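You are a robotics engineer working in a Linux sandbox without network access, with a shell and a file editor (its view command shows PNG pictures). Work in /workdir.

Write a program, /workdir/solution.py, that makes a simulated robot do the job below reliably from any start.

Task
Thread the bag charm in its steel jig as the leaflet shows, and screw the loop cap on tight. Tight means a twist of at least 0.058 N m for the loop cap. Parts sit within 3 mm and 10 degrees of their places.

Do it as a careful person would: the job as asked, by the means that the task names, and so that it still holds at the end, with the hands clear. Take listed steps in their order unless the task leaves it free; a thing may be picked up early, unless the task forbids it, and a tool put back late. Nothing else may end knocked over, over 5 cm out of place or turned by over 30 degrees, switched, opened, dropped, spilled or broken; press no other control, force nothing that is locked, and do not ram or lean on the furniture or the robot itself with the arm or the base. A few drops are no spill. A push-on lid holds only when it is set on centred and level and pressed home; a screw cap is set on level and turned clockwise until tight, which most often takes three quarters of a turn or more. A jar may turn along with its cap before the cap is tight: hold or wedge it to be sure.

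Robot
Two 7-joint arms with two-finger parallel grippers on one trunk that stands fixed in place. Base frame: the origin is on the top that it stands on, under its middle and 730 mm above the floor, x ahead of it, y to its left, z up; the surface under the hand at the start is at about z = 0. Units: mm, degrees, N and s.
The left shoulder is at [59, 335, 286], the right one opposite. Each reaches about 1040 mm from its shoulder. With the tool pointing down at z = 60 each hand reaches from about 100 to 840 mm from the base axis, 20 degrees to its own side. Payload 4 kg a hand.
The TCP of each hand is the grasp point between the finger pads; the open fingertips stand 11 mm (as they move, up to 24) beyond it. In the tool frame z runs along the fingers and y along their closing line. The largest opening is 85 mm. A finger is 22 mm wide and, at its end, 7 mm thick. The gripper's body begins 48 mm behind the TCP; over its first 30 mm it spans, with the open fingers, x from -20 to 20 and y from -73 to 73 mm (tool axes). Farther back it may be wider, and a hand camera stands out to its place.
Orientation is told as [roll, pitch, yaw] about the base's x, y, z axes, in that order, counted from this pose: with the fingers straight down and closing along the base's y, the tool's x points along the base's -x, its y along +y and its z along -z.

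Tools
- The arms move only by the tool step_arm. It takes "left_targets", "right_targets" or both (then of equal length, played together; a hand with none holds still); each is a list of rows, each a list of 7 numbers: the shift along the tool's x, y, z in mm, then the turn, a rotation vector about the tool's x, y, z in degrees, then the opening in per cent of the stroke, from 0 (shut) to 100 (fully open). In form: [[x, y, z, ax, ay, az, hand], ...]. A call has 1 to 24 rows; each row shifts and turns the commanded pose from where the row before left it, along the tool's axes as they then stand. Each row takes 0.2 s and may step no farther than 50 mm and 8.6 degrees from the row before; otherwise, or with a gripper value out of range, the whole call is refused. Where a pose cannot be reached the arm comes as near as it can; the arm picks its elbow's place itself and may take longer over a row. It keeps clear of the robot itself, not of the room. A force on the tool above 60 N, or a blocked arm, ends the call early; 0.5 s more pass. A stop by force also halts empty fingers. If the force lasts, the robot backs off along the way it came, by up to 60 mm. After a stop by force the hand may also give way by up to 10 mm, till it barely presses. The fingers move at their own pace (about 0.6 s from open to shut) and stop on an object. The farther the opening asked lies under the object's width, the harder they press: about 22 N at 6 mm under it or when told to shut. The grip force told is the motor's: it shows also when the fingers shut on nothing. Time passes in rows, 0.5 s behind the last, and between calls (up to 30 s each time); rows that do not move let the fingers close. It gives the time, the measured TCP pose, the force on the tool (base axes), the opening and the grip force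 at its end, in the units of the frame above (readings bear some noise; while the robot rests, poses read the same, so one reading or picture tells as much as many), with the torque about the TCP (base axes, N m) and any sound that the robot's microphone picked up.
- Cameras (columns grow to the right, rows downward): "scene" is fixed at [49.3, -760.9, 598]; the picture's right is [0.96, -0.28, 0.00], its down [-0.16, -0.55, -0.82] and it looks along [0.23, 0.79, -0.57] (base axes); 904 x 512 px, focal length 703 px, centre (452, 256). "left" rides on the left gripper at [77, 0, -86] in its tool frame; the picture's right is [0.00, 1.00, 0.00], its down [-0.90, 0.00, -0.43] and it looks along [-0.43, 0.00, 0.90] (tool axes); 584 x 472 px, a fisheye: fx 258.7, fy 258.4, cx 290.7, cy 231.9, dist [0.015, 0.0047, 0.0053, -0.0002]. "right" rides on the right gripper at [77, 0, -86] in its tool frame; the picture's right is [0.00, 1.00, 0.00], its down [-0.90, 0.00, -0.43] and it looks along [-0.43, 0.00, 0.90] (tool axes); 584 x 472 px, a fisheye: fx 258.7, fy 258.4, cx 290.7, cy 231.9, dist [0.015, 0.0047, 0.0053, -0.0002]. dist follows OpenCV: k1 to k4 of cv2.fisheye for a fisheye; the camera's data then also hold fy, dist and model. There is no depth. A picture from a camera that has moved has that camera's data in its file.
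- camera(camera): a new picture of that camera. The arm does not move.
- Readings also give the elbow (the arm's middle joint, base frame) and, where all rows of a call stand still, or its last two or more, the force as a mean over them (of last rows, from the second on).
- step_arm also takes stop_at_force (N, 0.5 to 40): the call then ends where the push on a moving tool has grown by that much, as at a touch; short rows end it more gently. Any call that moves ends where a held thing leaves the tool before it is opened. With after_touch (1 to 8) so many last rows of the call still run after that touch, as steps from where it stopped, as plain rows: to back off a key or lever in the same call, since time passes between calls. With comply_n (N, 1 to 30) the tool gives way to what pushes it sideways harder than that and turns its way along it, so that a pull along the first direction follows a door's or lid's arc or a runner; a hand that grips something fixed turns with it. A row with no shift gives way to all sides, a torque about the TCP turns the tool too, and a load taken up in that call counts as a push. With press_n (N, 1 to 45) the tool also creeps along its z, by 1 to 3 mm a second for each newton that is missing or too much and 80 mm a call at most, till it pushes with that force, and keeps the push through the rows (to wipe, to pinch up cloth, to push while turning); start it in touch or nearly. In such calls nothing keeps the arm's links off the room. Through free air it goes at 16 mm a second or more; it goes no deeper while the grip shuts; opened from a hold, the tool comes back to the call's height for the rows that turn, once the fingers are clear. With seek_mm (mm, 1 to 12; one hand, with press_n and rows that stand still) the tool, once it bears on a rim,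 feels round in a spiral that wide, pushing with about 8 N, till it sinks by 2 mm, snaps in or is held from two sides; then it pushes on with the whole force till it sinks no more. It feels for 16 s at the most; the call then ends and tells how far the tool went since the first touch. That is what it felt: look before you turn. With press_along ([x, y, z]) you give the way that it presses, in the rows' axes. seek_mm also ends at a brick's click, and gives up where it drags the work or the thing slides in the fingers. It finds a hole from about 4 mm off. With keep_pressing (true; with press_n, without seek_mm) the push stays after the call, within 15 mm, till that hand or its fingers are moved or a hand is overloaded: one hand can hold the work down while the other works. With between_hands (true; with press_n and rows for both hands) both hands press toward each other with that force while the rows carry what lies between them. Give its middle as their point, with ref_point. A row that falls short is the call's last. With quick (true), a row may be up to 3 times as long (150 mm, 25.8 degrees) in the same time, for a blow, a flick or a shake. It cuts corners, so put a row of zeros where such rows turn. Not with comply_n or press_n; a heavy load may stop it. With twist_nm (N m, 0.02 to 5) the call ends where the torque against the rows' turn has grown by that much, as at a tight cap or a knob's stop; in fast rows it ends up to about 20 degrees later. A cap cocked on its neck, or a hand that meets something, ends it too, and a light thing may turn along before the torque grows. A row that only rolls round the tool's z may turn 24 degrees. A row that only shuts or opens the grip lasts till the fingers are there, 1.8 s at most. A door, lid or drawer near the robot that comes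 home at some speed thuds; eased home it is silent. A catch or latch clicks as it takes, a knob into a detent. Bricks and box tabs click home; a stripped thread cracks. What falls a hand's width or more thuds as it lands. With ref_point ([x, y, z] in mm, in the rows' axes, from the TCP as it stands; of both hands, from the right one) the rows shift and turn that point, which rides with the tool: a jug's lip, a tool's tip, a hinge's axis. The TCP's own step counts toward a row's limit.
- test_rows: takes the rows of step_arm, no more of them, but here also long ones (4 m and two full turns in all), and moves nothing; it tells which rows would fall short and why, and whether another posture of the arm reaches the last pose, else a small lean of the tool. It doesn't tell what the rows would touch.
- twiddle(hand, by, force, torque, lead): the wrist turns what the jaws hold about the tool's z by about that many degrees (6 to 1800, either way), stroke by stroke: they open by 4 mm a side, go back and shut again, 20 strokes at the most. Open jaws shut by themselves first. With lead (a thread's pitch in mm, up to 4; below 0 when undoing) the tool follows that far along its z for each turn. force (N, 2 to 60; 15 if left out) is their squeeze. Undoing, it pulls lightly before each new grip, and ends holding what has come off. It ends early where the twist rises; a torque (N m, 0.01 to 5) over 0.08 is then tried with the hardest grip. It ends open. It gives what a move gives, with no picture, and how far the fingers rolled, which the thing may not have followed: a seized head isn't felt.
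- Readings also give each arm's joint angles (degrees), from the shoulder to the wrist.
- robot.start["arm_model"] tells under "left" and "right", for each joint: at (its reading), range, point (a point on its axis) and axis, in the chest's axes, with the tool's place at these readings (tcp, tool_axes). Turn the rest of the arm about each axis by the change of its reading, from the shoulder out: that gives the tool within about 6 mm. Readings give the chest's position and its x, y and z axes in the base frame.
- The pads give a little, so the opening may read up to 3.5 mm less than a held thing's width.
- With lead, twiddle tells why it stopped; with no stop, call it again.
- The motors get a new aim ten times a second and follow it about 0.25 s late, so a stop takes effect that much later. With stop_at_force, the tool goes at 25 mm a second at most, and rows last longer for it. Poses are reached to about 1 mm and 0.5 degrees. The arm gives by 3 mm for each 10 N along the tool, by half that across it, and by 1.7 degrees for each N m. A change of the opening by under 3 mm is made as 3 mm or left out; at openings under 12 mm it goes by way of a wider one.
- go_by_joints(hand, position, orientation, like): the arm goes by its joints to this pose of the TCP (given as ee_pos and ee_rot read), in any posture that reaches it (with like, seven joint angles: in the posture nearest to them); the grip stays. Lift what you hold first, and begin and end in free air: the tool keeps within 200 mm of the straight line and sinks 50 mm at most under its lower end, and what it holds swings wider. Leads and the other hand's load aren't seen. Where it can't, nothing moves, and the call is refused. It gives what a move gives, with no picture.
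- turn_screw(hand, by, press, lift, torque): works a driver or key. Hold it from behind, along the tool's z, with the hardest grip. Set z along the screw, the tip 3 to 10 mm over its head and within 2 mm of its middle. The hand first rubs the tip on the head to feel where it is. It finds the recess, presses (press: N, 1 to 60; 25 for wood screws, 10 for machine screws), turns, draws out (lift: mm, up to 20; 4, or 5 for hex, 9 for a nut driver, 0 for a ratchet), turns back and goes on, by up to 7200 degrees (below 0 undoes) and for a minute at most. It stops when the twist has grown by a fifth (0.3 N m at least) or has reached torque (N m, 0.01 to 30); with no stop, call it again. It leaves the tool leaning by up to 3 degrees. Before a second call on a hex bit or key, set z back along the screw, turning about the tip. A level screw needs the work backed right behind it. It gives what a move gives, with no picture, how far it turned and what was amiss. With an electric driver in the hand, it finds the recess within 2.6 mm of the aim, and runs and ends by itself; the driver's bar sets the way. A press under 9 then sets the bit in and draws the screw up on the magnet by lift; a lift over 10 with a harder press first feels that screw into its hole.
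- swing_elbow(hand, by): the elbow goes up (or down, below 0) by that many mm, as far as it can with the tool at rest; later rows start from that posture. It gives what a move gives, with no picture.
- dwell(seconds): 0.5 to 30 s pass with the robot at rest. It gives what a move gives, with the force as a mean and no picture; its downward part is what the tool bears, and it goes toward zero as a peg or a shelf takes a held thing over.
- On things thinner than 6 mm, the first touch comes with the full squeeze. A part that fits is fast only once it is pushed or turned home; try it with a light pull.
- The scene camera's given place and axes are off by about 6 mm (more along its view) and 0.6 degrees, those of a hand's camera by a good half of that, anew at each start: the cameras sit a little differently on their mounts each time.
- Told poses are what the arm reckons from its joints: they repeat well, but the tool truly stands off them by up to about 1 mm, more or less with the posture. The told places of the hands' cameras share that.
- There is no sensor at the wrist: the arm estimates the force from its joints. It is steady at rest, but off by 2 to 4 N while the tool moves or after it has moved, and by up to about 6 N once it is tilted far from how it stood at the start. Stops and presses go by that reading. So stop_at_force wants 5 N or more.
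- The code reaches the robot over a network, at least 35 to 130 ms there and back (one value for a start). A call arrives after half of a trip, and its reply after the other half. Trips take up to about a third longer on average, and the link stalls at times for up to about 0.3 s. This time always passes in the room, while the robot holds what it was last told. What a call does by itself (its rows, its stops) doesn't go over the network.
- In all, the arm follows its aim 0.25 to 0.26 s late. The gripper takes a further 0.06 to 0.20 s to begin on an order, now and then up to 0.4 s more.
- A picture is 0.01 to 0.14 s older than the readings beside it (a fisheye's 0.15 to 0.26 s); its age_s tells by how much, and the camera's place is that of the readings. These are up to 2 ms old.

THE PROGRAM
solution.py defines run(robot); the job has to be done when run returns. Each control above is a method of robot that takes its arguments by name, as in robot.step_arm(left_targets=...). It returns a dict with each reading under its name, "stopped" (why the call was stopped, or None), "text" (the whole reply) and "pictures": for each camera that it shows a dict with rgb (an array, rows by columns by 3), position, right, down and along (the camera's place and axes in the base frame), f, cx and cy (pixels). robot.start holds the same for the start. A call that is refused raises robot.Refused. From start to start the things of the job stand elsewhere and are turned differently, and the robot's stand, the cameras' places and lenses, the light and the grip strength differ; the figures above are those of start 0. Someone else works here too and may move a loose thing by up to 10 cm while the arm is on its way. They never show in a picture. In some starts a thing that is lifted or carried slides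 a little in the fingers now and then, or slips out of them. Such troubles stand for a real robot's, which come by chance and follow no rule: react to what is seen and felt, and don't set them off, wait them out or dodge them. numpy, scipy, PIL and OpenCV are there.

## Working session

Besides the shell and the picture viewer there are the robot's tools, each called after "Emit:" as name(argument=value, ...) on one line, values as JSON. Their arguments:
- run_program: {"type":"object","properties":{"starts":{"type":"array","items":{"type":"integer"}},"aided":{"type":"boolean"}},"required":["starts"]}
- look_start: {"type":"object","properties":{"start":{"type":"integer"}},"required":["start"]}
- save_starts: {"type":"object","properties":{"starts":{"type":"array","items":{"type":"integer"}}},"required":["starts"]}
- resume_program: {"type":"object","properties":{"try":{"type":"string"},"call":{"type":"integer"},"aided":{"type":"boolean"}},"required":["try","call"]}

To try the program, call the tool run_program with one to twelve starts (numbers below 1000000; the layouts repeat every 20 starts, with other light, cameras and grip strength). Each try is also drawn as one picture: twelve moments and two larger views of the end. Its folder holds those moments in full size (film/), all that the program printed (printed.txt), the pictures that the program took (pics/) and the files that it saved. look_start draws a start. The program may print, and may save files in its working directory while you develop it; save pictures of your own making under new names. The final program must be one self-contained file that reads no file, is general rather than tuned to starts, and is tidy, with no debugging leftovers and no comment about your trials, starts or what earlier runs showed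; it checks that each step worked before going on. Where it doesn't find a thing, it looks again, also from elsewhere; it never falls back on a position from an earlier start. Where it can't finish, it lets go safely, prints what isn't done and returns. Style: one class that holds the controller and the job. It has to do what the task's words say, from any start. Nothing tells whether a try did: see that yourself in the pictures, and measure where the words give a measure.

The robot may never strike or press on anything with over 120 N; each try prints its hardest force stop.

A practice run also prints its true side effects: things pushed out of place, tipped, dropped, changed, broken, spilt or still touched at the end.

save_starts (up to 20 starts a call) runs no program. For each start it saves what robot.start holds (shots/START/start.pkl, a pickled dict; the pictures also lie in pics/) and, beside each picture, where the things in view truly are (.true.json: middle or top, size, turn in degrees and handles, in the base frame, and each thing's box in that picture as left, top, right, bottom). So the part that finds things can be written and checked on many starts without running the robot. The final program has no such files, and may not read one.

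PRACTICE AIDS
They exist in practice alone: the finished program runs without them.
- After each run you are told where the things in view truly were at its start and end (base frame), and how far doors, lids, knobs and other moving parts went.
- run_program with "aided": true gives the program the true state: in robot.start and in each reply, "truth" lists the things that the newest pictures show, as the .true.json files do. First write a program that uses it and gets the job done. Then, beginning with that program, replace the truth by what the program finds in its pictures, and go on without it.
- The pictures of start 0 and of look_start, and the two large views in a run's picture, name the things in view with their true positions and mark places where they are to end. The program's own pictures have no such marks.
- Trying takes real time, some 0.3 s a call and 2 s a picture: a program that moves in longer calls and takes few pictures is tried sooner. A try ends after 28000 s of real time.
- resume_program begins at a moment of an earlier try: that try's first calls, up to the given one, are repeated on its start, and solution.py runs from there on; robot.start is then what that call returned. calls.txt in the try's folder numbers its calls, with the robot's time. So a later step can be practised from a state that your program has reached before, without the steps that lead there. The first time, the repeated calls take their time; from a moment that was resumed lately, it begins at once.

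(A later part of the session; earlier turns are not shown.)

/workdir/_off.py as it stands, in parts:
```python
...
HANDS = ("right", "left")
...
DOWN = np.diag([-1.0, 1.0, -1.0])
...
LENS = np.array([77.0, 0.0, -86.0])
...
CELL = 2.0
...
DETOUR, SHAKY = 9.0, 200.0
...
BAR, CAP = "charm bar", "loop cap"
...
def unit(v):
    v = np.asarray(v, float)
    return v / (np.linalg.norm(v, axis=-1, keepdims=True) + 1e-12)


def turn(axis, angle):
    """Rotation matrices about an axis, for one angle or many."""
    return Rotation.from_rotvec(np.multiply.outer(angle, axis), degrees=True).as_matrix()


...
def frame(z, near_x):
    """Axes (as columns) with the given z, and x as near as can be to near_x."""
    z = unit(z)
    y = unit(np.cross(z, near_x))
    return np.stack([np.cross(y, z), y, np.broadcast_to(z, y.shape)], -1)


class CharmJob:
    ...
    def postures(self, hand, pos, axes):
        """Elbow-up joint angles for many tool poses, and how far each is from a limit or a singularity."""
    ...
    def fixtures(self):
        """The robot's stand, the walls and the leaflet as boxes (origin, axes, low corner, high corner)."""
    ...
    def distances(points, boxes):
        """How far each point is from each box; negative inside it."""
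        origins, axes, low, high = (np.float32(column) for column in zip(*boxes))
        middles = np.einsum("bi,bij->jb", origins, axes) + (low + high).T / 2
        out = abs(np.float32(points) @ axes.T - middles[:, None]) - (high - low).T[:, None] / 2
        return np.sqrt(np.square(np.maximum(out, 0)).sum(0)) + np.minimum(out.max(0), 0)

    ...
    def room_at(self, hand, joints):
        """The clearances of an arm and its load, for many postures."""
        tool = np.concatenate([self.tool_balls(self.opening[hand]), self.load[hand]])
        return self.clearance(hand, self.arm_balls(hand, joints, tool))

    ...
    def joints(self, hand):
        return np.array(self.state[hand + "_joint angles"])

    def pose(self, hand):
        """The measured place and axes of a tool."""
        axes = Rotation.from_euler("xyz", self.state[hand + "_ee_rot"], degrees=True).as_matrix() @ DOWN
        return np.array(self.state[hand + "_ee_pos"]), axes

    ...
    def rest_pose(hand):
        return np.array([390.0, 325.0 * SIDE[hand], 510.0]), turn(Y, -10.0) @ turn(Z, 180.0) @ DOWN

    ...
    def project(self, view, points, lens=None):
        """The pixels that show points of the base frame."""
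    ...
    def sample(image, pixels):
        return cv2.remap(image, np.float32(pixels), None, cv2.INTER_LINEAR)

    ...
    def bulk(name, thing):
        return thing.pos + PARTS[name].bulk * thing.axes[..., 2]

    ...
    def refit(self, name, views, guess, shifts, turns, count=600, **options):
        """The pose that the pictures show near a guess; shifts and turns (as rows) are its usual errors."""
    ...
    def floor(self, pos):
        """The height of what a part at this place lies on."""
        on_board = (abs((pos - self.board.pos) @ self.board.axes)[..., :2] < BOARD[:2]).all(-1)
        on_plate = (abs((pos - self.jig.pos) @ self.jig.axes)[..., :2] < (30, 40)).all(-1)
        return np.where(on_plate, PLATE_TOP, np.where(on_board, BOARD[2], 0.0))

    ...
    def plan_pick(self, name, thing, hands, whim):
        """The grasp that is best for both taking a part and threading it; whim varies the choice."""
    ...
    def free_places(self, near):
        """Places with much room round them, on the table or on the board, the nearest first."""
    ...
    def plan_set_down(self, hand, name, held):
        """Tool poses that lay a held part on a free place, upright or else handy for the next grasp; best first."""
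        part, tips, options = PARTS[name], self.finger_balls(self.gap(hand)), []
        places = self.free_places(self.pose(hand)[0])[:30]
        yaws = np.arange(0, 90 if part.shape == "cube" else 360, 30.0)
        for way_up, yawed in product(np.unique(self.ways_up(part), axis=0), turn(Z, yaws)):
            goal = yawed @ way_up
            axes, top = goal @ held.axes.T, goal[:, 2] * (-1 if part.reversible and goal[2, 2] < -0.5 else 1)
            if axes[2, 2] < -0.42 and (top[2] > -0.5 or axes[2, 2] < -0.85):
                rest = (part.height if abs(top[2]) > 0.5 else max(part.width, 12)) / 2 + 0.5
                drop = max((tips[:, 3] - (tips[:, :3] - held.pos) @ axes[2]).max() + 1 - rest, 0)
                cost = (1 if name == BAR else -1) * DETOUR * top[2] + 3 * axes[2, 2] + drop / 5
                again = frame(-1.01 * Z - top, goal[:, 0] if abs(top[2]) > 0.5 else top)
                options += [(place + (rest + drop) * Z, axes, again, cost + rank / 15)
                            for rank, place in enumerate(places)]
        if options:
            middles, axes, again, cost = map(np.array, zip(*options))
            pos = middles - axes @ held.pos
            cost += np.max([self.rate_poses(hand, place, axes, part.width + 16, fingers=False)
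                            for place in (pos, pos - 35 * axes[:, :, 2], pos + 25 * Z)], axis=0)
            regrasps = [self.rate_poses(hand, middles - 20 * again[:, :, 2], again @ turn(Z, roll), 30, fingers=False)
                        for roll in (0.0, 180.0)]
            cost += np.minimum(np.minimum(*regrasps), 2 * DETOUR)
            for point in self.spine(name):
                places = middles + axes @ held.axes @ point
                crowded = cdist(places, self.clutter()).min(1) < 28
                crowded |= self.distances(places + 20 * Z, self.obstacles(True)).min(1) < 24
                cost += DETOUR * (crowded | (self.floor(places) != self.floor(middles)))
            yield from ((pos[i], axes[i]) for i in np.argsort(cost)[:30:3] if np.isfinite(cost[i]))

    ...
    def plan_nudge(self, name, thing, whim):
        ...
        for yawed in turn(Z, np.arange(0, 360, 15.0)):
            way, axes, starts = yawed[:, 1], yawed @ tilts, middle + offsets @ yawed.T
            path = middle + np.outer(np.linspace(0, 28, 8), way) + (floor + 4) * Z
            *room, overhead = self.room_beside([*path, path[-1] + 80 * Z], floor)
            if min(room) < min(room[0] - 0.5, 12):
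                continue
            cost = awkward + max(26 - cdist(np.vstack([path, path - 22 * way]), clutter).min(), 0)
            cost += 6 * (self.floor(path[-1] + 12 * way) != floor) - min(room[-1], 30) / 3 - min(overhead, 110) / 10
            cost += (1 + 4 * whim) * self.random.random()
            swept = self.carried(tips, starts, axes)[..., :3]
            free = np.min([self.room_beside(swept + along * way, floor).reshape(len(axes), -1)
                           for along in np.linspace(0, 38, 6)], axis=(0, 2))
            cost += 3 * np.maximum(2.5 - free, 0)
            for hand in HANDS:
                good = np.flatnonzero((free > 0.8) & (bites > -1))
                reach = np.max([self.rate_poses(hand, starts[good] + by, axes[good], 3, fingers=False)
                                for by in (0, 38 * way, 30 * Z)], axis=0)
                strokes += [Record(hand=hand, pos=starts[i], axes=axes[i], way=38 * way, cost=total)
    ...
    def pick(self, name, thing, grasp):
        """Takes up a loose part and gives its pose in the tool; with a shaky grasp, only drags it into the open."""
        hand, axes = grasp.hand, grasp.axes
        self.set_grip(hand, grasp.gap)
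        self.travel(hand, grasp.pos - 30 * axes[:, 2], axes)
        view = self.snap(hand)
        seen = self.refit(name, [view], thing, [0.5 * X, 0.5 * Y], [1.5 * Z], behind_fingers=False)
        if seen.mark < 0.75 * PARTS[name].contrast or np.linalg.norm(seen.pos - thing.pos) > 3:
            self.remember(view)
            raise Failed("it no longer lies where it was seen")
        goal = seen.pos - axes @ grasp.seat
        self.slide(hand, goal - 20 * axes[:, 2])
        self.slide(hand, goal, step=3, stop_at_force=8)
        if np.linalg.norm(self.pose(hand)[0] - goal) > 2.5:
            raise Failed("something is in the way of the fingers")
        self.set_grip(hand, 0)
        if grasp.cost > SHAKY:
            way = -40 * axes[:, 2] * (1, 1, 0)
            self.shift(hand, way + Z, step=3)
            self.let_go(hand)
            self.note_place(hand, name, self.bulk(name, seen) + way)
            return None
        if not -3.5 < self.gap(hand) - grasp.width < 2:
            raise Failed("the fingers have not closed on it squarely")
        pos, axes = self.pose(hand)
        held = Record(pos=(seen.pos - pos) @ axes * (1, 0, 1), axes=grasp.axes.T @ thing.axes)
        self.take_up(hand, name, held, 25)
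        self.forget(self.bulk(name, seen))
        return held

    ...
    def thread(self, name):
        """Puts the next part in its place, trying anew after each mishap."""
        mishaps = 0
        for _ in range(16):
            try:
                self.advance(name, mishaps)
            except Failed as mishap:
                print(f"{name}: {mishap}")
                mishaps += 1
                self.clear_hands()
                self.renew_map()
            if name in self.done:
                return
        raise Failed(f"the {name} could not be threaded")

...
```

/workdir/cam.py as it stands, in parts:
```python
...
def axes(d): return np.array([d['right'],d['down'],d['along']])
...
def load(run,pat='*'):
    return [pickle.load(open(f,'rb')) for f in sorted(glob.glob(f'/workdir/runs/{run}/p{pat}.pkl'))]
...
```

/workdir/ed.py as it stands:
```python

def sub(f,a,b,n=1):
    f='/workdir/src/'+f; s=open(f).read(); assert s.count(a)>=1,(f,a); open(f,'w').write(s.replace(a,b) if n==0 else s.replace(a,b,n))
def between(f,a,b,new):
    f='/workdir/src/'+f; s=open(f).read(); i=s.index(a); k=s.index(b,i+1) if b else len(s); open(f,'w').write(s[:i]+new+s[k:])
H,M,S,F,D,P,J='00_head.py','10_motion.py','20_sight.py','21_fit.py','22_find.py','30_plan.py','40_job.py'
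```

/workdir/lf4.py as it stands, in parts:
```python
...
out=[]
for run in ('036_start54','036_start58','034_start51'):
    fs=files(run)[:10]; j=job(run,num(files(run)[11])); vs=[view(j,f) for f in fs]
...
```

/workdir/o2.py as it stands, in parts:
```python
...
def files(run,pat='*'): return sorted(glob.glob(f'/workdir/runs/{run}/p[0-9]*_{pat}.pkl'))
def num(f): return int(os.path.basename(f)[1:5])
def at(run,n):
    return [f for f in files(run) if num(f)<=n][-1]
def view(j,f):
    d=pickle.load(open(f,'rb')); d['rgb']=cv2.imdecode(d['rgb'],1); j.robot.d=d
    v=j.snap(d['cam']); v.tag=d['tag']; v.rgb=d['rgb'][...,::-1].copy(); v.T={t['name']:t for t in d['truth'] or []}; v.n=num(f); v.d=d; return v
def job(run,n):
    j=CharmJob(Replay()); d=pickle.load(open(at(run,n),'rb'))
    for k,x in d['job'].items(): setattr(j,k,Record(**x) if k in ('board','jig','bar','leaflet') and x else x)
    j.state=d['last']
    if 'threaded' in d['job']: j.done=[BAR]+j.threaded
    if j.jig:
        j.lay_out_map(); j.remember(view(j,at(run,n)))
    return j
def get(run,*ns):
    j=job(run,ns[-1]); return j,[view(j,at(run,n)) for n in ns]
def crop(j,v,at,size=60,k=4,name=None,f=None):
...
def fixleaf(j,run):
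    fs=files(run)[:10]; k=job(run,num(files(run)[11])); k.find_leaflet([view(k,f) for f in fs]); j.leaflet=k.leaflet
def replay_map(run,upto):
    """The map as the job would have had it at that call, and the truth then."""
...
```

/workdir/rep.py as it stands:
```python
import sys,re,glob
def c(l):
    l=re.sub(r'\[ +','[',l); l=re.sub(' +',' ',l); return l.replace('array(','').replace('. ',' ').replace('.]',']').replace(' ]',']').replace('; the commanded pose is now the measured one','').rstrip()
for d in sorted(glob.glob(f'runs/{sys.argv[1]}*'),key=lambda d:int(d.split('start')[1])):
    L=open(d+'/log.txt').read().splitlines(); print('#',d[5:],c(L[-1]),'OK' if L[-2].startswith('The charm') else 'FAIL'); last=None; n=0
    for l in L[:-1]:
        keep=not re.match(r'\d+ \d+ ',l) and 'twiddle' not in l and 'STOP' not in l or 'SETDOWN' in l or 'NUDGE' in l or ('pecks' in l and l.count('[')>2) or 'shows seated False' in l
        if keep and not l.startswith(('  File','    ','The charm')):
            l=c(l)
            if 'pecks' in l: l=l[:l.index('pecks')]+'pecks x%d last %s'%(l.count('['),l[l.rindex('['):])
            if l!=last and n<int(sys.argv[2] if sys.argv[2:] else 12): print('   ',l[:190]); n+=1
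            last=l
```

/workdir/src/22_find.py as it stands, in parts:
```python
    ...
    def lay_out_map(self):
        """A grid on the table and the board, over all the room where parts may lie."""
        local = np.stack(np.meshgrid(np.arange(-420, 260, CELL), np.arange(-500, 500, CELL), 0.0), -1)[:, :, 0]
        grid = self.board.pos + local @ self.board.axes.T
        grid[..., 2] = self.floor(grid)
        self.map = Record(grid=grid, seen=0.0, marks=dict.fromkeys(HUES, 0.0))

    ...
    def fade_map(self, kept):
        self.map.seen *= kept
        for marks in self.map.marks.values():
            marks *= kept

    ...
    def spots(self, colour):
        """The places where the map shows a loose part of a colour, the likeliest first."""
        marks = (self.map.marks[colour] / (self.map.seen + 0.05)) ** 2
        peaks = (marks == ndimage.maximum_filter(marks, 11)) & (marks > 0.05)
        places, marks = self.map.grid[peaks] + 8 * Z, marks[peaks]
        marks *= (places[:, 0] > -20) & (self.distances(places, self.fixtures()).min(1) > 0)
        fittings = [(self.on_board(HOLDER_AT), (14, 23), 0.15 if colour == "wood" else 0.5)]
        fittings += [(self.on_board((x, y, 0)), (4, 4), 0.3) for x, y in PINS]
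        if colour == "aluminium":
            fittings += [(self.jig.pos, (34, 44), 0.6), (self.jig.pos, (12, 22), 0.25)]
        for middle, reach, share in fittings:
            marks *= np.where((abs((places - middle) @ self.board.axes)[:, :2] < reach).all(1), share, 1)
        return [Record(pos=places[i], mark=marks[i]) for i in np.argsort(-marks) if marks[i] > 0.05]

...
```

```bash
cd /workdir; python3 rep.py 034_start50 20; python3 rep.py 038_start54 14;  python3 rep.py 039_start68 60
```

```text
# 034_start50 651 1585 END cpu 95 OK
    55 140 shows seated False col 0.00 [336.1 41.3 84.6] m 0.35 tilt 4 yaw 0 err [-29.9 1.3 52.6] T yaw -90 tilt 70
    59 154 shows seated False col 0.00 [336.4 41.4 84.5] m 0.22 tilt 4 yaw 0 err [-29.6 1.4 52.5] T yaw -90 tilt 70
    62 161 shows seated False col 0.00 [335.7 41.5 84.5] m 0.30 tilt 3 yaw 0 err [-30.3 1.5 52.5] T yaw -90 tilt 70
    charm bar: it is not in its place
    156 372 pecks x8 last [0.2 0.9 -11.5]
    copper cube: the part has slipped from the fingers
    403 985 pecks x5 last [2.1 -0.2 -11.2]
     REFUSED 548 stand 95 column 207 79 other 254 left [68 45 0 121 32 57 11] [6 24 0 122 -46 64 146]
# 038_start54 1368 3182 END cpu 322 FAIL
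    58 122 SETDOWN ([253., 10., 72]), 'T yaw -30 tilt 0') [-0.1 0.1 -1]
    63 135 shows seated False col 0.00 [183.7 41.9 84.5] m 0.12 tilt 0 yaw 0 err [-69.3 31.9 12.5] T yaw -30 tilt 0
    66 138 shows seated False col 0.00 [184.5 42 84.4] m 0.24 tilt 4 yaw 0 err [-68.5 32 12.4] T yaw -30 tilt 0
    69 144 shows seated False col 0.00 [183.1 41.3 84.5] m 0.10 tilt 0 yaw 0 err [-69.9 31.3 12.5] T yaw -30 tilt 0
    charm bar: it is not in its place
     REFUSED 126 stand 140 column 258 79 other 222 left [9 44 -3 124 -58 48 -15] [41 49 0 86 -29 86 152]
    charm bar: the part has slipped from the fingers
    charm bar: it does not stand in its holder
    221 518 SETDOWN ([290., -242., 5]), 'T yaw 30 tilt 93') [0.1 -0.1 -1]
    286 678 SETDOWN PLACED [-41.9 -18.3 21] 6
    wooden bead: placed
    410 970 SETDOWN PLACED [-20 -12.4 29] 16
    aluminium cube: placed
     HEARD 496 thud
# 039_start68 2026 5187 END cpu 549 FAIL
    charm bar: the part has slipped from the fingers
    charm bar: it does not stand in its holder
    275 759 NUDGE [283.7 185.3 20.2] ([276., 208., 13]), 'T yaw -31 tilt 94')
    charm bar: the part has slipped from the fingers
    charm bar: something is in the way of the fingers
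    397 1076 SETDOWN ([254., 297., 5]), 'T yaw -150 tilt 93') [-0 -0.1 -1]
    445 1178 pecks x3 last [-0.1 0.3 -10.5]
     HEARD 480 thud
    481 1261 SETDOWN PLACED [12.7 33.6 185] 2
    wooden bead: placed
    wooden bead: there is no place to lay it down
    649 1690 NUDGE [205.1 55.3 31.6] ([214., 11., 30]), 'T yaw -178 tilt 65')
    wooden bead: the part has slipped from the fingers
    wooden bead: there is no place to lay it down
    825 2143 NUDGE [238.8 24.4 19.3] ([242., -36., 18]), 'T yaw 18 tilt 131')
    863 2228 SETDOWN ([263., -24., 17]), 'T yaw 2 tilt 180') [-0.1 0 -1]
    wooden bead: it has shifted in the fingers
    aluminium cube: something is in the way of the fingers
    1004 2595 NUDGE [148.4 244.3 7] ([112., 245., 7]), 'T yaw 138 tilt 0')
    aluminium cube: something is in the way of the fingers
    1073 2793 NUDGE [115.1 245.4 7] ([156., 255., 7]), 'T yaw 118 tilt 0')
    1099 2863 SETDOWN PLACED [-1.9 -30 29] 10
    aluminium cube: placed
    1208 3138 NUDGE [178.2 10.3 28.9] ([203., 3., 28]), 'T yaw -76 tilt 0')
     HEARD 1323 thud
    1324 3433 SETDOWN PLACED [93.1 -33.8 185] 2
    copper cube: placed
     HEARD 1413 thud
    1414 3653 SETDOWN PLACED [31.9 -2 185] 2
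    brass cube: placed
    1476 3800 SETDOWN ([254., -27., 16]), 'T yaw 180 tilt 180') [0.1 0.1 -1]
    brass cube: the left arm was stopped on its way (stopped (left hand): the held thing left the tool)
     REFUSED 1551 stand 47 column 29 80 other 119 left [77 50 0 86 21 69 31] [92 53 0 105 106 78 -170]
    1563 4016 SETDOWN ([329., -209., 7]), 'T yaw -83 tilt 0') [0.1 0.1 -1]
    1597 4083 shows seated False col 0.00 [184.9 41.7 107.9] m 0.45 tilt 0 yaw -2 err [-144.1 252.7 100.9] T yaw -86 tilt 0
    1600 4087 shows seated False col 0.00 [181.2 46.5 107.4] m 1.29 tilt 0 yaw -2 err [-147.8 257.5 100.4] T yaw -86 tilt 0
    1603 4092 shows seated False col 0.00 [184.7 37.8 108] m 0.40 tilt 0 yaw -2 err [-144.3 248.8 101] T yaw -86 tilt 0
    brass cube: it is not in its place
    1655 4234 NUDGE [328.6 -211 7] ([294., -222., 7]), 'T yaw -74 tilt 0')
    brass cube: the part has slipped from the fingers
    1735 4427 SETDOWN ([291., -206., 8]), 'oldT yaw 150 tilt 180') [-0.1 -0.1 -1]
    brass cube: it no longer lies where it was seen
     REFUSED 1806 stand 188 column 130 80 other 134 left [68 30 -1 99 54 23 82] [52 48 0 94 -50 37 -72]
    1815 4648 SETDOWN ([291., -206., 7]), 'oldT yaw 60 tilt 180') [-0.1 -0.1 -1]
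    brass cube: it no longer lies where it was seen
    1884 4831 NUDGE [290.5 -206 7] ([291., -206., 7]), 'oldT yaw 60 tilt 180')
    1906 4894 NUDGE [273.3 -236.7 7] ([276., -272., 7]), 'T yaw 91 tilt 180')
    1934 4952 SETDOWN ([290., -242., 7]), 'T yaw 60 tilt 180') [-0.1 -0.1 -1]
     SLOW 1955 175 deg 11.6 s cpu 0.5 stand 185 column 175 80 other 224 left [46 54 -3 95 -73 42 133] [20 20 0 123 -53 60 -42]
    1964 5030 SETDOWN ([255., 11., 16]), 'T yaw 180 tilt 90') [0 0.1 -1]
     REFUSED 2011 stand 39 column 70 80 other 147 left [75 44 -1 101 24 60 27] [95 46 0 107 80 59 -149]
    2022 5177 SETDOWN ([309., -205., 7]), 'T yaw -40 tilt 90') [0.1 0.1 -1]
    Not done: the brass cube could not be threaded In place: charm bar, wooden bead, aluminium cube, copper cube.
```

```bash
cd /workdir; awk '$1>=1414 || !($1+0>0)' runs/039_start68/log.txt | sed -n '/1414 3653/,$p' | sed 's/  */ /g; s/\[ /[/g' | grep -v "fit loop cap\|shows locate True" | cut -c1-200
```

```text
1414 3653 SETDOWN PLACED [31.9 -2. 185. ] 2
brass cube: placed
1456 3762 fit brass cube [1448, 1452, 1456] [353.1 -15.3 7. ] m 2.04 tilt 180 yaw 7 err [0.1 -0.3 0. ] T yaw 97 tilt 180
1456 3762 plan 23.0 right seat [5.7 0. 20.7] z [0.5 0.1 -0.9] gap 30.0 0.3s
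1458 3770 plan 22.7 left seat [5.7 0. 20.7] z [0.5 0.1 -0.9] gap 30.0 0.3s
1463 3778 hover [353.9 -16.8 7. ] m 2.13 tilt 180 yaw 7 err [0.9 -1.8 0. ] T yaw 97 tilt 180
1476 3800 SETDOWN (array([254., -27., 16.]), 'T yaw 180 tilt 180') [0.1 0.1 -1. ]
1489 3831 fit brass cube [1481, 1485, 1489] [253.4 -27.2 16. ] m 2.19 tilt 180 yaw 90 err [-0.6 -0.2 0. ] T yaw 180 tilt 180
1489 3831 plan 23.7 right seat [-5.7 0. 20.7] z [-0.5 -0. -0.9] gap 30.0 0.3s
1490 3837 plan 22.5 left seat [7.1 0. 20.1] z [-0. 0.7 -0.7] gap 30.0 0.3s
1494 3844 hover [253.8 -25.7 16. ] m 1.80 tilt 180 yaw 90 err [-0.2 1.3 0. ] T yaw 180 tilt 180
 STOP 1499 go_by_joints stopped (left hand): the held thing left the tool; the commanded pose is now the measured one
brass cube: the left arm was stopped on its way (stopped (left hand): the held thing left the tool; the commanded pose is now the measured one)
1542 3965 fit brass cube [1534, 1538, 1542] [259.7 -62.2 16. ] m 2.07 tilt 90 yaw 0 err [-0.3 -0.2 0. ] T yaw 148 tilt 90
1542 3965 plan 18.7 right seat [0. 0. 18.5] z [0. 0. -1.] gap 30.0 0.3s
1543 3974 plan 15.1 left seat [6.8 0. 21.8] z [0.2 0.4 -0.9] gap 30.0 0.4s
1547 3981 hover [260.4 -61.2 16. ] m 1.41 tilt 90 yaw 0 err [0.4 0.8 0. ] T yaw 148 tilt 90
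 REFUSED 1551 stand 47 column 29 80 other 119 left [77. 50. 0. 86. 21. 69. 31.] [92. 53. 0. 105. 106. 78. -170.]
1563 4016 SETDOWN (array([329., -209., 7.]), 'T yaw -83 tilt 0') [0.1 0.1 -1. ]
1574 4042 fit brass cube [1568, 1571, 1574] [328.4 -208.8 7. ] m 1.96 tilt 0 yaw 6 err [-0.6 0.2 0. ] T yaw -83 tilt 0
1574 4042 plan 1.1 right seat [1.6 0. 19.6] z [0. -0.1 -1. ] gap 30.0 0.4s
1575 4049 plan 0.5 left seat [0. 0. 18.5] z [-0. -0. -1.] gap 30.0 0.5s
1580 4057 hover [328. -209.7 7. ] m 1.82 tilt 0 yaw 5 err [-1. -0.7 0. ] T yaw -83 tilt 0
 STOP 1584 step_arm stopped in row 4 (left hand): the force on the tool passed its limit at 60 N (the readings are from after the stop); the
1591 4071 pecks
1597 4083 shows seated False col 0.00 [184.9 41.7 107.9] m 0.45 tilt 0 yaw -2 err [-144.1 252.7 100.9] T yaw -86 tilt 0
1600 4087 shows seated False col 0.00 [181.2 46.5 107.4] m 1.29 tilt 0 yaw -2 err [-147.8 257.5 100.4] T yaw -86 tilt 0
1603 4092 shows seated False col 0.00 [184.7 37.8 108. ] m 0.40 tilt 0 yaw -2 err [-144.3 248.8 101. ] T yaw -86 tilt 0
brass cube: it is not in its place
1643 4199 fit brass cube [1637, 1640, 1643] [328.6 -211. 7. ] m 2.04 tilt 0 yaw -177 err [-0.4 -0. 0. ] T yaw -86 tilt 0
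1643 4199 plan 1.5 right seat [-1.6 0. 19.6] z [0. -0.1 -1. ] gap 30.0 0.4s
1644 4205 plan 0.1 left seat [0. 0. 18.5] z [0. 0. -1.] gap 30.0 0.5s
1655 4234 NUDGE [328.6 -211. 7. ] (array([294., -222., 7.]), 'T yaw -74 tilt 0')
1665 4257 fit brass cube [1659, 1662, 1665] [294.2 -221.7 7. ] m 1.92 tilt 0 yaw 105 err [0.2 0.3 0. ] T yaw -74 tilt 0
1665 4257 plan 2.0 right seat [1.6 0. 19.6] z [0. -0.1 -1. ] gap 30.0 0.4s
1666 4263 plan 0.5 left seat [0. 0. 18.5] z [0. 0. -1.] gap 30.0 0.5s
1671 4271 hover [293.5 -222.2 7. ] m 1.85 tilt 0 yaw 104 err [-0.5 -0.2 0. ] T yaw -74 tilt 0
 STOP 1676 go_by_joints stopped (left hand): the held thing left the tool; the commanded pose is now the measured one
1676 4279 pecks
brass cube: the part has slipped from the fingers
1716 4389 fit brass cube [1710, 1713, 1716] [283.2 -199.4 7. ] m 2.02 tilt 180 yaw -133 err [-0.8 -0.4 0. ] T yaw 137 tilt 180
1716 4389 plan 23.1 right seat [7.1 0. 20.1] z [-0.5 0.5 -0.7] gap 30.0 0.3s
1718 4398 plan 23.7 left seat [-5.7 0. 20.7] z [-0.3 -0.4 -0.9] gap 30.0 0.4s
1723 4408 hover [282.2 -200.3 7. ] m 2.07 tilt 180 yaw -133 err [-1.8 -1.3 0. ] T yaw 137 tilt 180
1735 4427 SETDOWN (array([291., -206., 8.]), 'oldT yaw 150 tilt 180') [-0.1 -0.1 -1. ]
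1746 4462 fit brass cube [1740, 1743, 1746] [290.5 -206.4 7. ] m 1.97 tilt 180 yaw -120 err [-0.5 -0.4 -1. ] oldT yaw 150 tilt 180
1746 4462 plan 23.2 right seat [5.7 0. 20.7] z [-0.2 -0.4 -0.9] gap 30.0 0.3s
1748 4472 plan 22.5 left seat [5.7 0. 20.7] z [-0.2 -0.4 -0.9] gap 30.0 0.3s
1753 4481 hover [288.7 -209. 7. ] m 1.84 tilt 180 yaw -120 err [-2.3 -3. -1. ] oldT yaw 150 tilt 180
brass cube: it no longer lies where it was seen
1794 4598 fit brass cube [1788, 1791, 1794] [290.5 -206.4 7. ] m 1.98 tilt 180 yaw 150 err [-0.5 -0.4 -1. ] oldT yaw 150 tilt 180
1794 4598 plan 23.5 right seat [5.7 0. 20.7] z [-0.2 -0.4 -0.9] gap 30.0 0.3s
1796 4607 plan 23.2 left seat [5.7 0. 20.7] z [0.4 -0.2 -0.9] gap 30.0 0.4s
1801 4619 hover [291.2 -208.7 7. ] m 2.05 tilt 180 yaw 150 err [0.2 -2.7 -1. ] oldT yaw 150 tilt 180
 REFUSED 1806 stand 188 column 130 80 other 134 left [68. 30. -1. 99. 54. 23. 82.] [52. 48. 0. 94. -50. 37. -72.]
1815 4648 SETDOWN (array([291., -206., 7.]), 'oldT yaw 60 tilt 180') [-0.1 -0.1 -1. ]
1825 4672 fit brass cube [1819, 1822, 1825] [290.3 -205.9 7. ] m 2.06 tilt 180 yaw 61 err [-0.7 0.1 0. ] oldT yaw 60 tilt 180
1825 4672 plan 23.2 right seat [5.7 0. 20.7] z [-0.4 0.2 -0.9] gap 30.0 0.3s
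1826 4678 plan 23.2 left seat [5.7 0. 20.7] z [-0.2 -0.4 -0.9] gap 30.0 0.4s
1831 4687 hover [288.7 -209. 7. ] m 1.87 tilt 180 yaw 60 err [-2.3 -3. 0. ] oldT yaw 60 tilt 180
brass cube: it no longer lies where it was seen
1872 4793 fit brass cube [1866, 1869, 1872] [290.5 -206. 7. ] m 1.99 tilt 180 yaw 152 err [-0.5 0. 0. ] oldT yaw 60 tilt 180
1872 4793 plan 25.5 right seat [6.8 0. 21.8] z [-0.2 -0.4 -0.9] gap 30.0 0.3s
1873 4801 plan 23.2 left seat [-7.1 0. 20.1] z [-0.3 -0.6 -0.7] gap 30.0 0.4s
1884 4831 NUDGE [290.5 -206. 7. ] (array([291., -206., 7.]), 'oldT yaw 60 tilt 180')
1894 4853 fit brass cube [1888, 1891, 1894] [273.3 -236.7 7. ] m 2.03 tilt 179 yaw -119 err [-17.7 -30.7 0. ] oldT yaw 60 tilt 180
1894 4853 plan 23.7 right seat [6.8 0. 21.8] z [-0.4 0.2 -0.9] gap 30.0 0.3s
1895 4860 plan 22.6 left seat [5.7 0. 20.7] z [0.4 -0.2 -0.9] gap 30.0 0.6s
1906 4894 NUDGE [273.3 -236.7 7. ] (array([276., -272., 7.]), 'T yaw 91 tilt 180')
1917 4918 fit brass cube [1911, 1914, 1917] [275.6 -271.7 7. ] m 1.91 tilt 180 yaw -88 err [-0.4 0.3 0. ] T yaw 91 tilt 180
1917 4918 plan 25.6 right seat [5.7 0. 20.7] z [0. -0.5 -0.9] gap 30.0 0.4s
1918 4925 plan 23.9 left seat [-5.7 0. 20.7] z [0. -0.5 -0.9] gap 30.0 0.5s
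1922 4934 hover [274.4 -273. 7. ] m 2.17 tilt 180 yaw -88 err [-1.6 -1. 0. ] T yaw 91 tilt 180
1934 4952 SETDOWN (array([290., -242., 7.]), 'T yaw 60 tilt 180') [-0.1 -0.1 -1. ]
1945 4978 fit brass cube [1939, 1942, 1945] [289.9 -242.5 7. ] m 1.99 tilt 180 yaw -29 err [-0.1 -0.5 0. ] T yaw 60 tilt 180
1945 4978 plan 24.8 right seat [5.7 0. 20.7] z [-0.4 0.2 -0.9] gap 30.0 0.3s
1946 4985 plan 22.7 left seat [-7.1 0. 20.1] z [-0.3 -0.6 -0.7] gap 30.0 0.5s
1950 4996 hover [288.7 -243.9 7. ] m 1.87 tilt 180 yaw -29 err [-1.3 -1.9 0. ] T yaw 60 tilt 180
 SLOW 1955 175 deg 11.6 s cpu 0.5 stand 185 column 175 80 other 224 left [46. 54. -3. 95. -73. 42. 133.] [20. 20. 0. 123. -53. 60. -42.]
1964 5030 SETDOWN (array([255., 11., 16.]), 'T yaw 180 tilt 90') [0. 0.1 -1. ]
2002 5128 fit brass cube [1994, 1998, 2002] [254.5 9.6 16. ] m 2.03 tilt 90 yaw -30 err [-0.5 -1.4 0. ] T yaw 180 tilt 90
2002 5128 plan 15.5 left seat [5.7 0. 20.7] z [0.2 0.4 -0.9] gap 30.0 0.4s
2003 5135 plan 17.4 left seat [5.7 0. 20.7] z [0.2 0.4 -0.9] gap 30.0 0.4s
2007 5142 hover [255.4 10.7 16. ] m 1.56 tilt 90 yaw -29 err [0.4 -0.3 0. ] T yaw 180 tilt 90
 REFUSED 2011 stand 39 column 70 80 other 147 left [75. 44. -1. 101. 24. 60. 27.] [95. 46. 0. 107. 80. 59. -149.]
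2022 5177 SETDOWN (array([309., -205., 7.]), 'T yaw -40 tilt 90') [0.1 0.1 -1. ]
Not done: the brass cube could not be threaded. In place: charm bar, wooden bead, aluminium cube, copper cube.
2026 5187 END cpu 549
```

```bash
cd /workdir; grep -E "^ *(157[5-9]|158[0-9]|159[01])[ :.]" runs/039_start68/calls.txt | cut -c1-330; cat runs/039_start68/printed.txt | tail -20; cat > q.py <<'E'
from o2 import *
run='039_start68'; j=job(run,1580); fixleaf(j,run)
v=view(j,at(run,1580)); print(j.joints('left'),j.joints('right'),j.state['left_elbow'],j.pose('left'))
print(j.room_at('left',j.joints('left')).round(0))
ims=[v.rgb]+[view(j,at(run,n)).rgb for n in (1587,1590)]
print([ (num(f),f.split('_',2)[-1]) for f in files(run) if 1575<num(f)<1600])
cv2.imwrite('v.png',np.hstack(ims))
E
python3 q.py
```

```text
1575 4048.8 s go_by_joints
1576 4050.7 s step_arm
1577 4053.9 s go_by_joints
1578 4055.8 s go_by_joints
1579 4056.9 s dwell
1580 4057.0 s camera
1581 4058.2 s step_arm
1582 4060.2 s step_arm
1583 4061.4 s step_arm
1584 4062.7 s step_arm
1585 4065.5 s go_by_joints
1586 4066.6 s dwell
1587 4066.7 s camera
1588 4068.7 s go_by_joints
1589 4069.8 s dwell
1590 4069.9 s camera
1591 4071.4 s go_by_joints
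[63.6 53.4  0.6 69.6 -0.6 57.  21.6] [  1.3  -2.5   0.8  72.3   0.  100.3  -0.4] [215.0, 30.1, 536.0] (array([ 328.4, -208.6,   55.6]), array([[ 0.1, -1. , -0. ],
       [-1. , -0.1, -0. ],
       [ 0. ,  0. , -1. ]]))
[[276. 259. 281. 290. 184. 351. 322. 282. 191.  42.  33.  54. 315. 170. 206. 341. 340. 125. 170. 324. 345. 117. 214. 231. 216. 216. 165.  79.  65.]]
[(1580, 'pick.pkl'), (1587, 'sight_bar.pkl'), (1590, 'sight_bar.pkl'), (1597, 'seated.pkl')]
```

View /workdir/v.png

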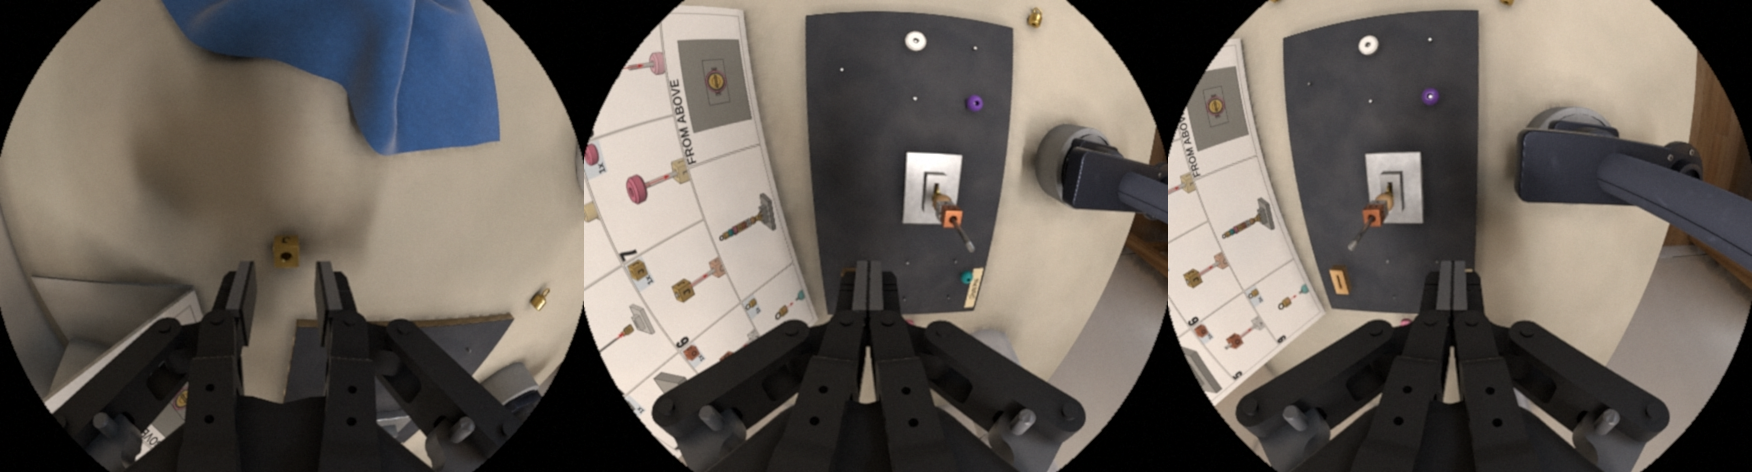

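```bash
cd /workdir; cat > tb.py <<'E'
from o2 import *
out=[]
for run in ('036_start54','036_start60','036_start55','036_start62','039_start69','036_start57'):
    fs=files(run)[:10]; j=job(run,num(files(run)[11])); vs=[view(j,f) for f in fs]
    local=np.stack(np.meshgrid(np.arange(400,-600,-3.),np.arange(750,-750,-3.),0.),-1)[:,:,0].transpose(1,0,2)
    g=j.board.pos+local@j.board.axes.T; S=0;W=0
    for v in vs[:2]+vs[2:]:
        px=j.project(v,g); w=j.sample(v.clear,px)*(unit(v.eye-g)[...,2]**4); S=S+j.sample(np.float32(v.rgb),px)*w[...,None]; W=W+w
    im=np.uint8(np.clip(S/(W[...,None]+1e-6),0,255)).copy()
    for x in range(-500,400,100): cv2.line(im,(0,int((400-x)/3)),(8,int((400-x)/3)),(0,0,255)); cv2.putText(im,str(x),(10,int((400-x)/3)+4),0,0.35,(0,0,255))
    for y in range(-700,701,100): cv2.line(im,(int((750-y)/3),0),(int((750-y)/3),8),(0,0,255)); cv2.putText(im,str(y//100),(int((750-y)/3)-5,20),0,0.35,(0,0,255))
    cv2.rectangle(im,(int(250/3),int(140/3)),(int(1250/3),int(820/3)),(0,255,0))
    cv2.putText(im,'%d %d'%tuple(j.board.pos[:2]),(200,325),0,0.5,(0,255,255))
    out.append(im)
cv2.imwrite('v.png',np.vstack([np.hstack(out[:3]),np.hstack(out[3:])]))
E
python3 tb.py
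```

```text
(no output)
```

View /workdir/v.png

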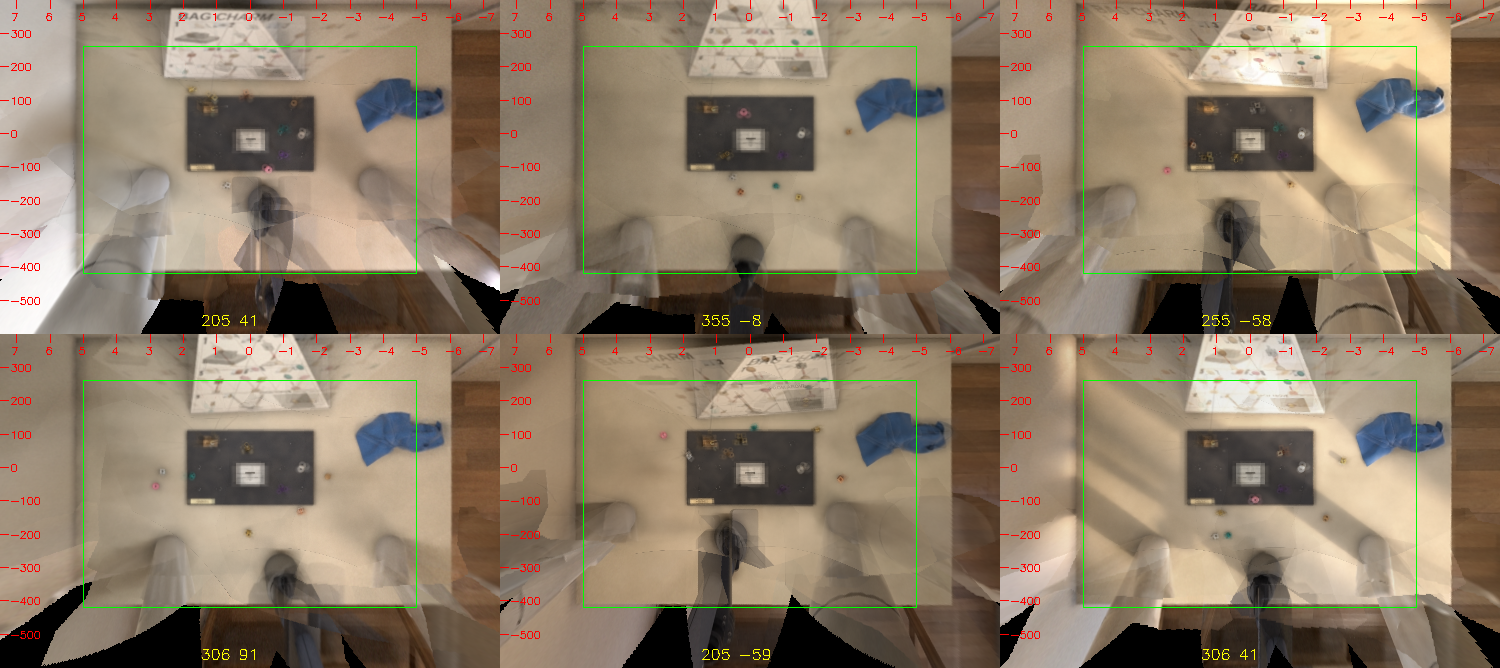

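```bash
cd /workdir; cat > rc.py <<'E'
from o2 import *
run='039_start69'; j=job(run,num(files(run)[20])); fixleaf(j,run); print(j.arm['left'].range.T, j.board.pos)
j.fade_map(0.0)
for h in HANDS: j.state=dict(j.state); j.state[h+'_joint angles']=j.postures(h,*j.rest_pose(h))[0][0]; j.state[h+'_ee_pos']=j.rest_pose(h)[0]
for x in range(140,-200,-40):
    row=''
    for y in range(440,-660,-40):
        p=np.array([x,y,0.]); p[2]=j.floor(p)+7
        if j.distances(p[None],j.fixtures()).min()<7 or min(np.linalg.norm((p-a.shoulder)[:2]) for a in j.arm.values())<57: row+=' #'; continue
        c=j.plan_pick('copper cube',Record(pos=p,axes=turn(Z,20.)),HANDS,0).cost
        row+=' '+('.' if c<SHAKY else 's' if np.isfinite(c) else 'X')
    print('%5d'%x,row)
E
time python3 rc.py
```

```text
[[-175. -126. -175.    2. -175. -117. -175.]
 [ 175.  126.  175.  145.  175.  117.  175.]] [205.48 -59.93   0.  ]
  140  X X X . . . . . . . s . . . . . . . . . . . . . . . . .
  100  X X # # s . . . . . . . . . . . . . s # # s . . . . . .
   60  X X # # # . . . . . s X s . . . . . # # # X . X . . . .
   20  X X # # X . . . . . # # # . . . . . X # # X . X . . . .
  -20  X X X X . . . . . X # # # . . . . . X X X X . X . . . .
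  -60  X X X s . . . . . X X # X . . . . . X X X X . X . . . .
 -100  s s X . X X X . . X X # X X . . . . X X X X . . . . . X
 -140  X X X . X X X X . . X X X . . . . . . X . . . . . . . X
 -180  X X X X X . X X . . . X X . . . . . . . . s . X . X . .
real	0m39.202s
user	1m9.547s
sys	0m1.426s
```

```bash
cd /workdir; cat > hb.py <<'E'
from o2 import *
for run in ['039_start54']+[d[5:] for d in sorted(glob.glob('runs/036*'))]:
    h=sorted(glob.glob(f'runs/{run}/h*.pkl'))[0]; name,ns,held=pickle.load(open(h,'rb')); held=Record(**held)
    j,vs=get(run,*ns); pos,axes=vs[0].tool; T=vs[0].T[BAR]; true=(np.array(T['centre'])-pos)@axes
    views=[Record(**{**vars(vs[0]),'tones':v.tones}) for v in vs]
    across=axes@unit(np.cross(Y,LENS-j.bulk(name,held))); guess=Record(pos=pos+axes@held.pos,axes=axes@held.axes); out=[]
    for sh in ([1.3*across],[1.3*across,6*guess.axes[:,2]]):
        f=j.refit(name,views,guess,sh,[axes[:,1]],count=600*len(sh)**2,behind_fingers=True)
        out.append('%s t%.1f m%.2f'%((f.pos-pos)@axes,Rotation.from_matrix(axes.T@f.axes@held.axes.T).as_rotvec(degrees=True)[1],f.mark))
    print(run,held.pos,*out,'true',true)
    if run=='039_start54': cv2.imwrite('v.png',np.hstack([crop(j,v,j.bulk(name,Record(pos=v.tool[0]+v.tool[1]@((f.pos-pos)@axes),axes=f.axes)),120,5,name,Record(pos=v.tool[0]+v.tool[1]@((f.pos-pos)@axes),axes=v.tool[1]@axes.T@f.axes)) for v in vs]))
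E
python3 hb.py
```

```text
039_start54 [ 0.1  0.  58.4] [ 9.15  0.   62.03] t0.2 m0.78 [-0.49  0.   -0.05] t0.1 m1.03 true [ 0.36 -0.04 83.7 ]
036_start52 [-0.31 -0.   57.2 ] [-0.46 -0.   57.14] t0.0 m1.25 [-0.25 -0.   56.44] t0.1 m1.26 true [-0.4 -0.2 57.7]
036_start53 [-0.28  0.   57.2 ] [-0.61  0.   57.07] t-0.3 m1.05 [-0.28  0.   56.43] t-0.5 m1.05 true [ 0.9  1.1 57.9]
036_start54 [-0.1 -0.  57.9] [ 0.07 -0.   57.97] t-0.1 m1.02 [ 0.21  0.   56.11] t0.3 m1.02 true [ 0.19  0.2  58.41]
036_start55 [-0.41  0.   57.51] [ 0.44  0.   57.85] t-0.4 m1.06 [ 0.17 -0.   58.44] t-0.3 m1.07 true [-0.8 -0.5 57.7]
036_start56 [-0.07 -0.   57.8 ] [ 0.16  0.   57.89] t-0.4 m1.26 [ 0.12 -0.   57.91] t-0.4 m1.26 true [ 0.5  0.1 57.5]
036_start57 [ 0.04 -0.   57.4 ] [ 0.19 -0.   57.46] t0.1 m1.12 [ 0.49  0.   56.85] t0.1 m1.11 true [ 0.9   0.4  57.81]
036_start58 [-0.09 -0.   57.3 ] [ 0.65 -0.   57.6 ] t1.1 m0.98 [ 0.6  -0.   58.98] t0.4 m0.98 true [ 0.2 -0.1 57.5]
036_start59 [ 0.07 -0.   57.5 ] [-0.33  0.   57.34] t-0.2 m1.27 [-0.05  0.   56.69] t-0.2 m1.28 true [ 1.1  0.3 57.9]
036_start60 [ 0.02 -0.   57.7 ] [ 0.17 -0.   57.76] t-0.3 m1.02 [ 0.31 -0.   57.76] t-0.4 m1.02 true [ 0.1  0.1 58.3]
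036_start62 [ 0.36  0.   57.3 ] [ 0.27  0.   57.27] t-0.2 m1.32 [ 0.49 -0.   56.54] t-0.1 m1.32 true [ 0.9  0.  57.8]
036_start63 [ 0.66 -0.   57.9 ] [ 0.13  0.   57.69] t-0.1 m1.07 [ 0.53 -0.   56.61] t-0.2 m1.08 true [ 1.   0.4 58.5]
036_start66 [ 0.62 -0.   57.3 ] [ 0.51 -0.   57.26] t-0.5 m1.29 [ 0.54  0.   57.12] t-0.5 m1.29 true [-0.1  0.4 58. ]
```

View /workdir/v.png

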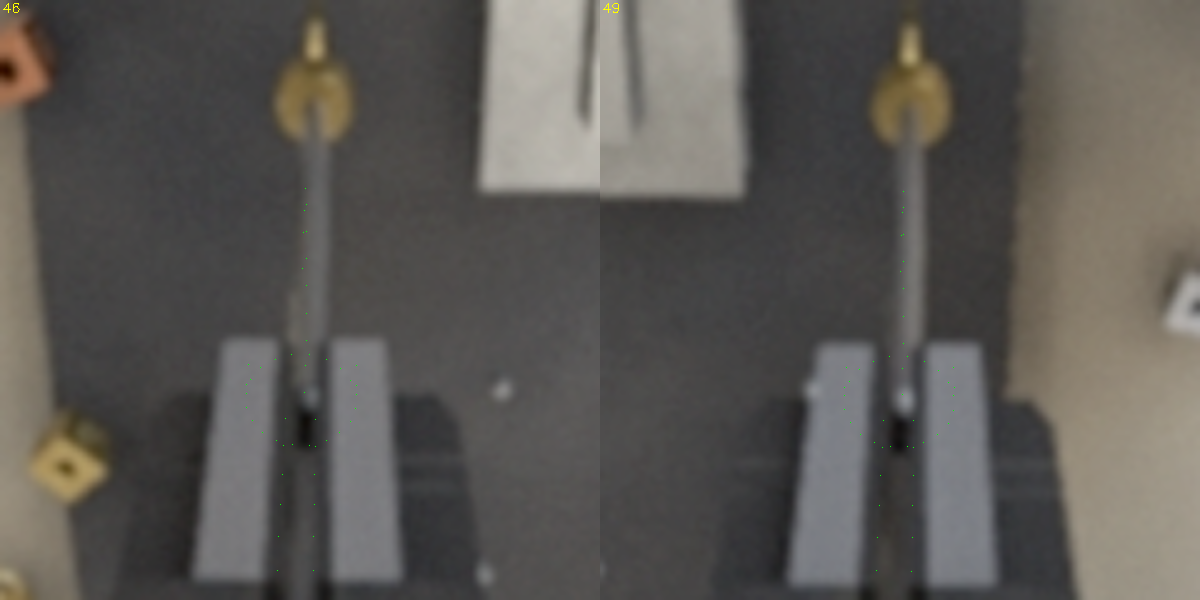

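```bash
cd /workdir; cat > e1.py <<'E'
from ed import *
sub(D,'np.arange(-420, 260, CELL), np.arange(-500, 500, CELL)','np.arange(-400, 260, CELL), np.arange(-580, 510, CELL)')
sub(D,'(places[:, 0] > -20)','(places[:, 0] > -150)')
sub(J,'np.linalg.norm(seen.pos - thing.pos) > 3:','np.linalg.norm(seen.pos - thing.pos) > 4.5:')
sub(J,'for _ in range(16):','for _ in range(24):')
sub(P,'''        places = self.free_places(self.pose(hand)[0])[:30]
''','''        places = self.free_places(self.pose(hand)[0])
        places = places[:24] + places[24::3]
''')
sub(P,'''            cost += (1 + 4 * whim) * self.random.random()
''','''            cost += max(np.linalg.norm(path[-1] - self.board.pos) - 220, 0) / 6 + (1 + 4 * whim) * self.random.random()
''')
E
python3 e1.py; cat > sd.py <<'E'
from o2 import *
run='039_start68'
for n in (1723,1801,1922):
    j,T=replay_map(run,n); v=view(j,at(run,n)); j.state=dict(j.state); pos,axes=j.pose('left'); name='brass cube'
    j.state['left_finger_gap']=13.0; j.opening['left']=0
    A=turn(Z,T[name]['yaw']*1.0)@DOWN
    if n==1801: A=turn(Z,150.)@DOWN
    c=pos+axes@(0,0,50.7)
    # cube axes: y along tool y
    A=frame(-Z,axes[:,0]); held=Record(pos=np.array([np.sign(-axes[2,0])*5.7,0,20.7]),axes=axes.T@A)
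    t=time.time(); print(n,len(j.free_places(pos)),axes[:,2])
    for p,a in list(j.plan_set_down('left',name,held))[:4]: print('   ',p,a[:,2],'top',(a@held.axes)[2,2].round(2))
    print('   %.1fs'%(time.time()-t))
E
python3 sd.py
```

```text
1723 47 [-0.34 -0.37 -0.87]
    [ 339.93 -215.79   28.28] [ 0.5   0.   -0.87] top -1.0
    [ 242.75 -215.65   28.28] [-0.5  -0.   -0.87] top -1.0
    [ 206.75 -215.61   28.28] [-0.5  -0.   -0.87] top -1.0
    [ 340.65 -213.08   28.28] [ 0.43 -0.25 -0.87] top -1.0
   0.1s
1801 47 [ 0.44 -0.24 -0.87]
    [ 241.94 -212.87   28.29] [-0.43 -0.25 -0.87] top -1.0
    [ 232.63 -213.06   28.29] [ 0.43 -0.24 -0.87] top -1.0
    [ 203.93 -210.9    28.29] [-0.24 -0.43 -0.87] top -1.0
    [ 339.96 -215.9    28.29] [ 0.5   0.01 -0.87] top -1.0
   0.1s
1922 49 [ 0.02 -0.5  -0.87]
    [ 278.79 -215.66   28.27] [-0.5  -0.   -0.87] top -1.0
    [ 268.6  -213.     28.27] [ 0.44 -0.25 -0.87] top -1.0
    [ 240.03 -210.91   28.27] [-0.25 -0.44 -0.87] top -1.0
    [ 232.6  -212.96   28.27] [ 0.44 -0.25 -0.87] top -1.0
   0.2s
```

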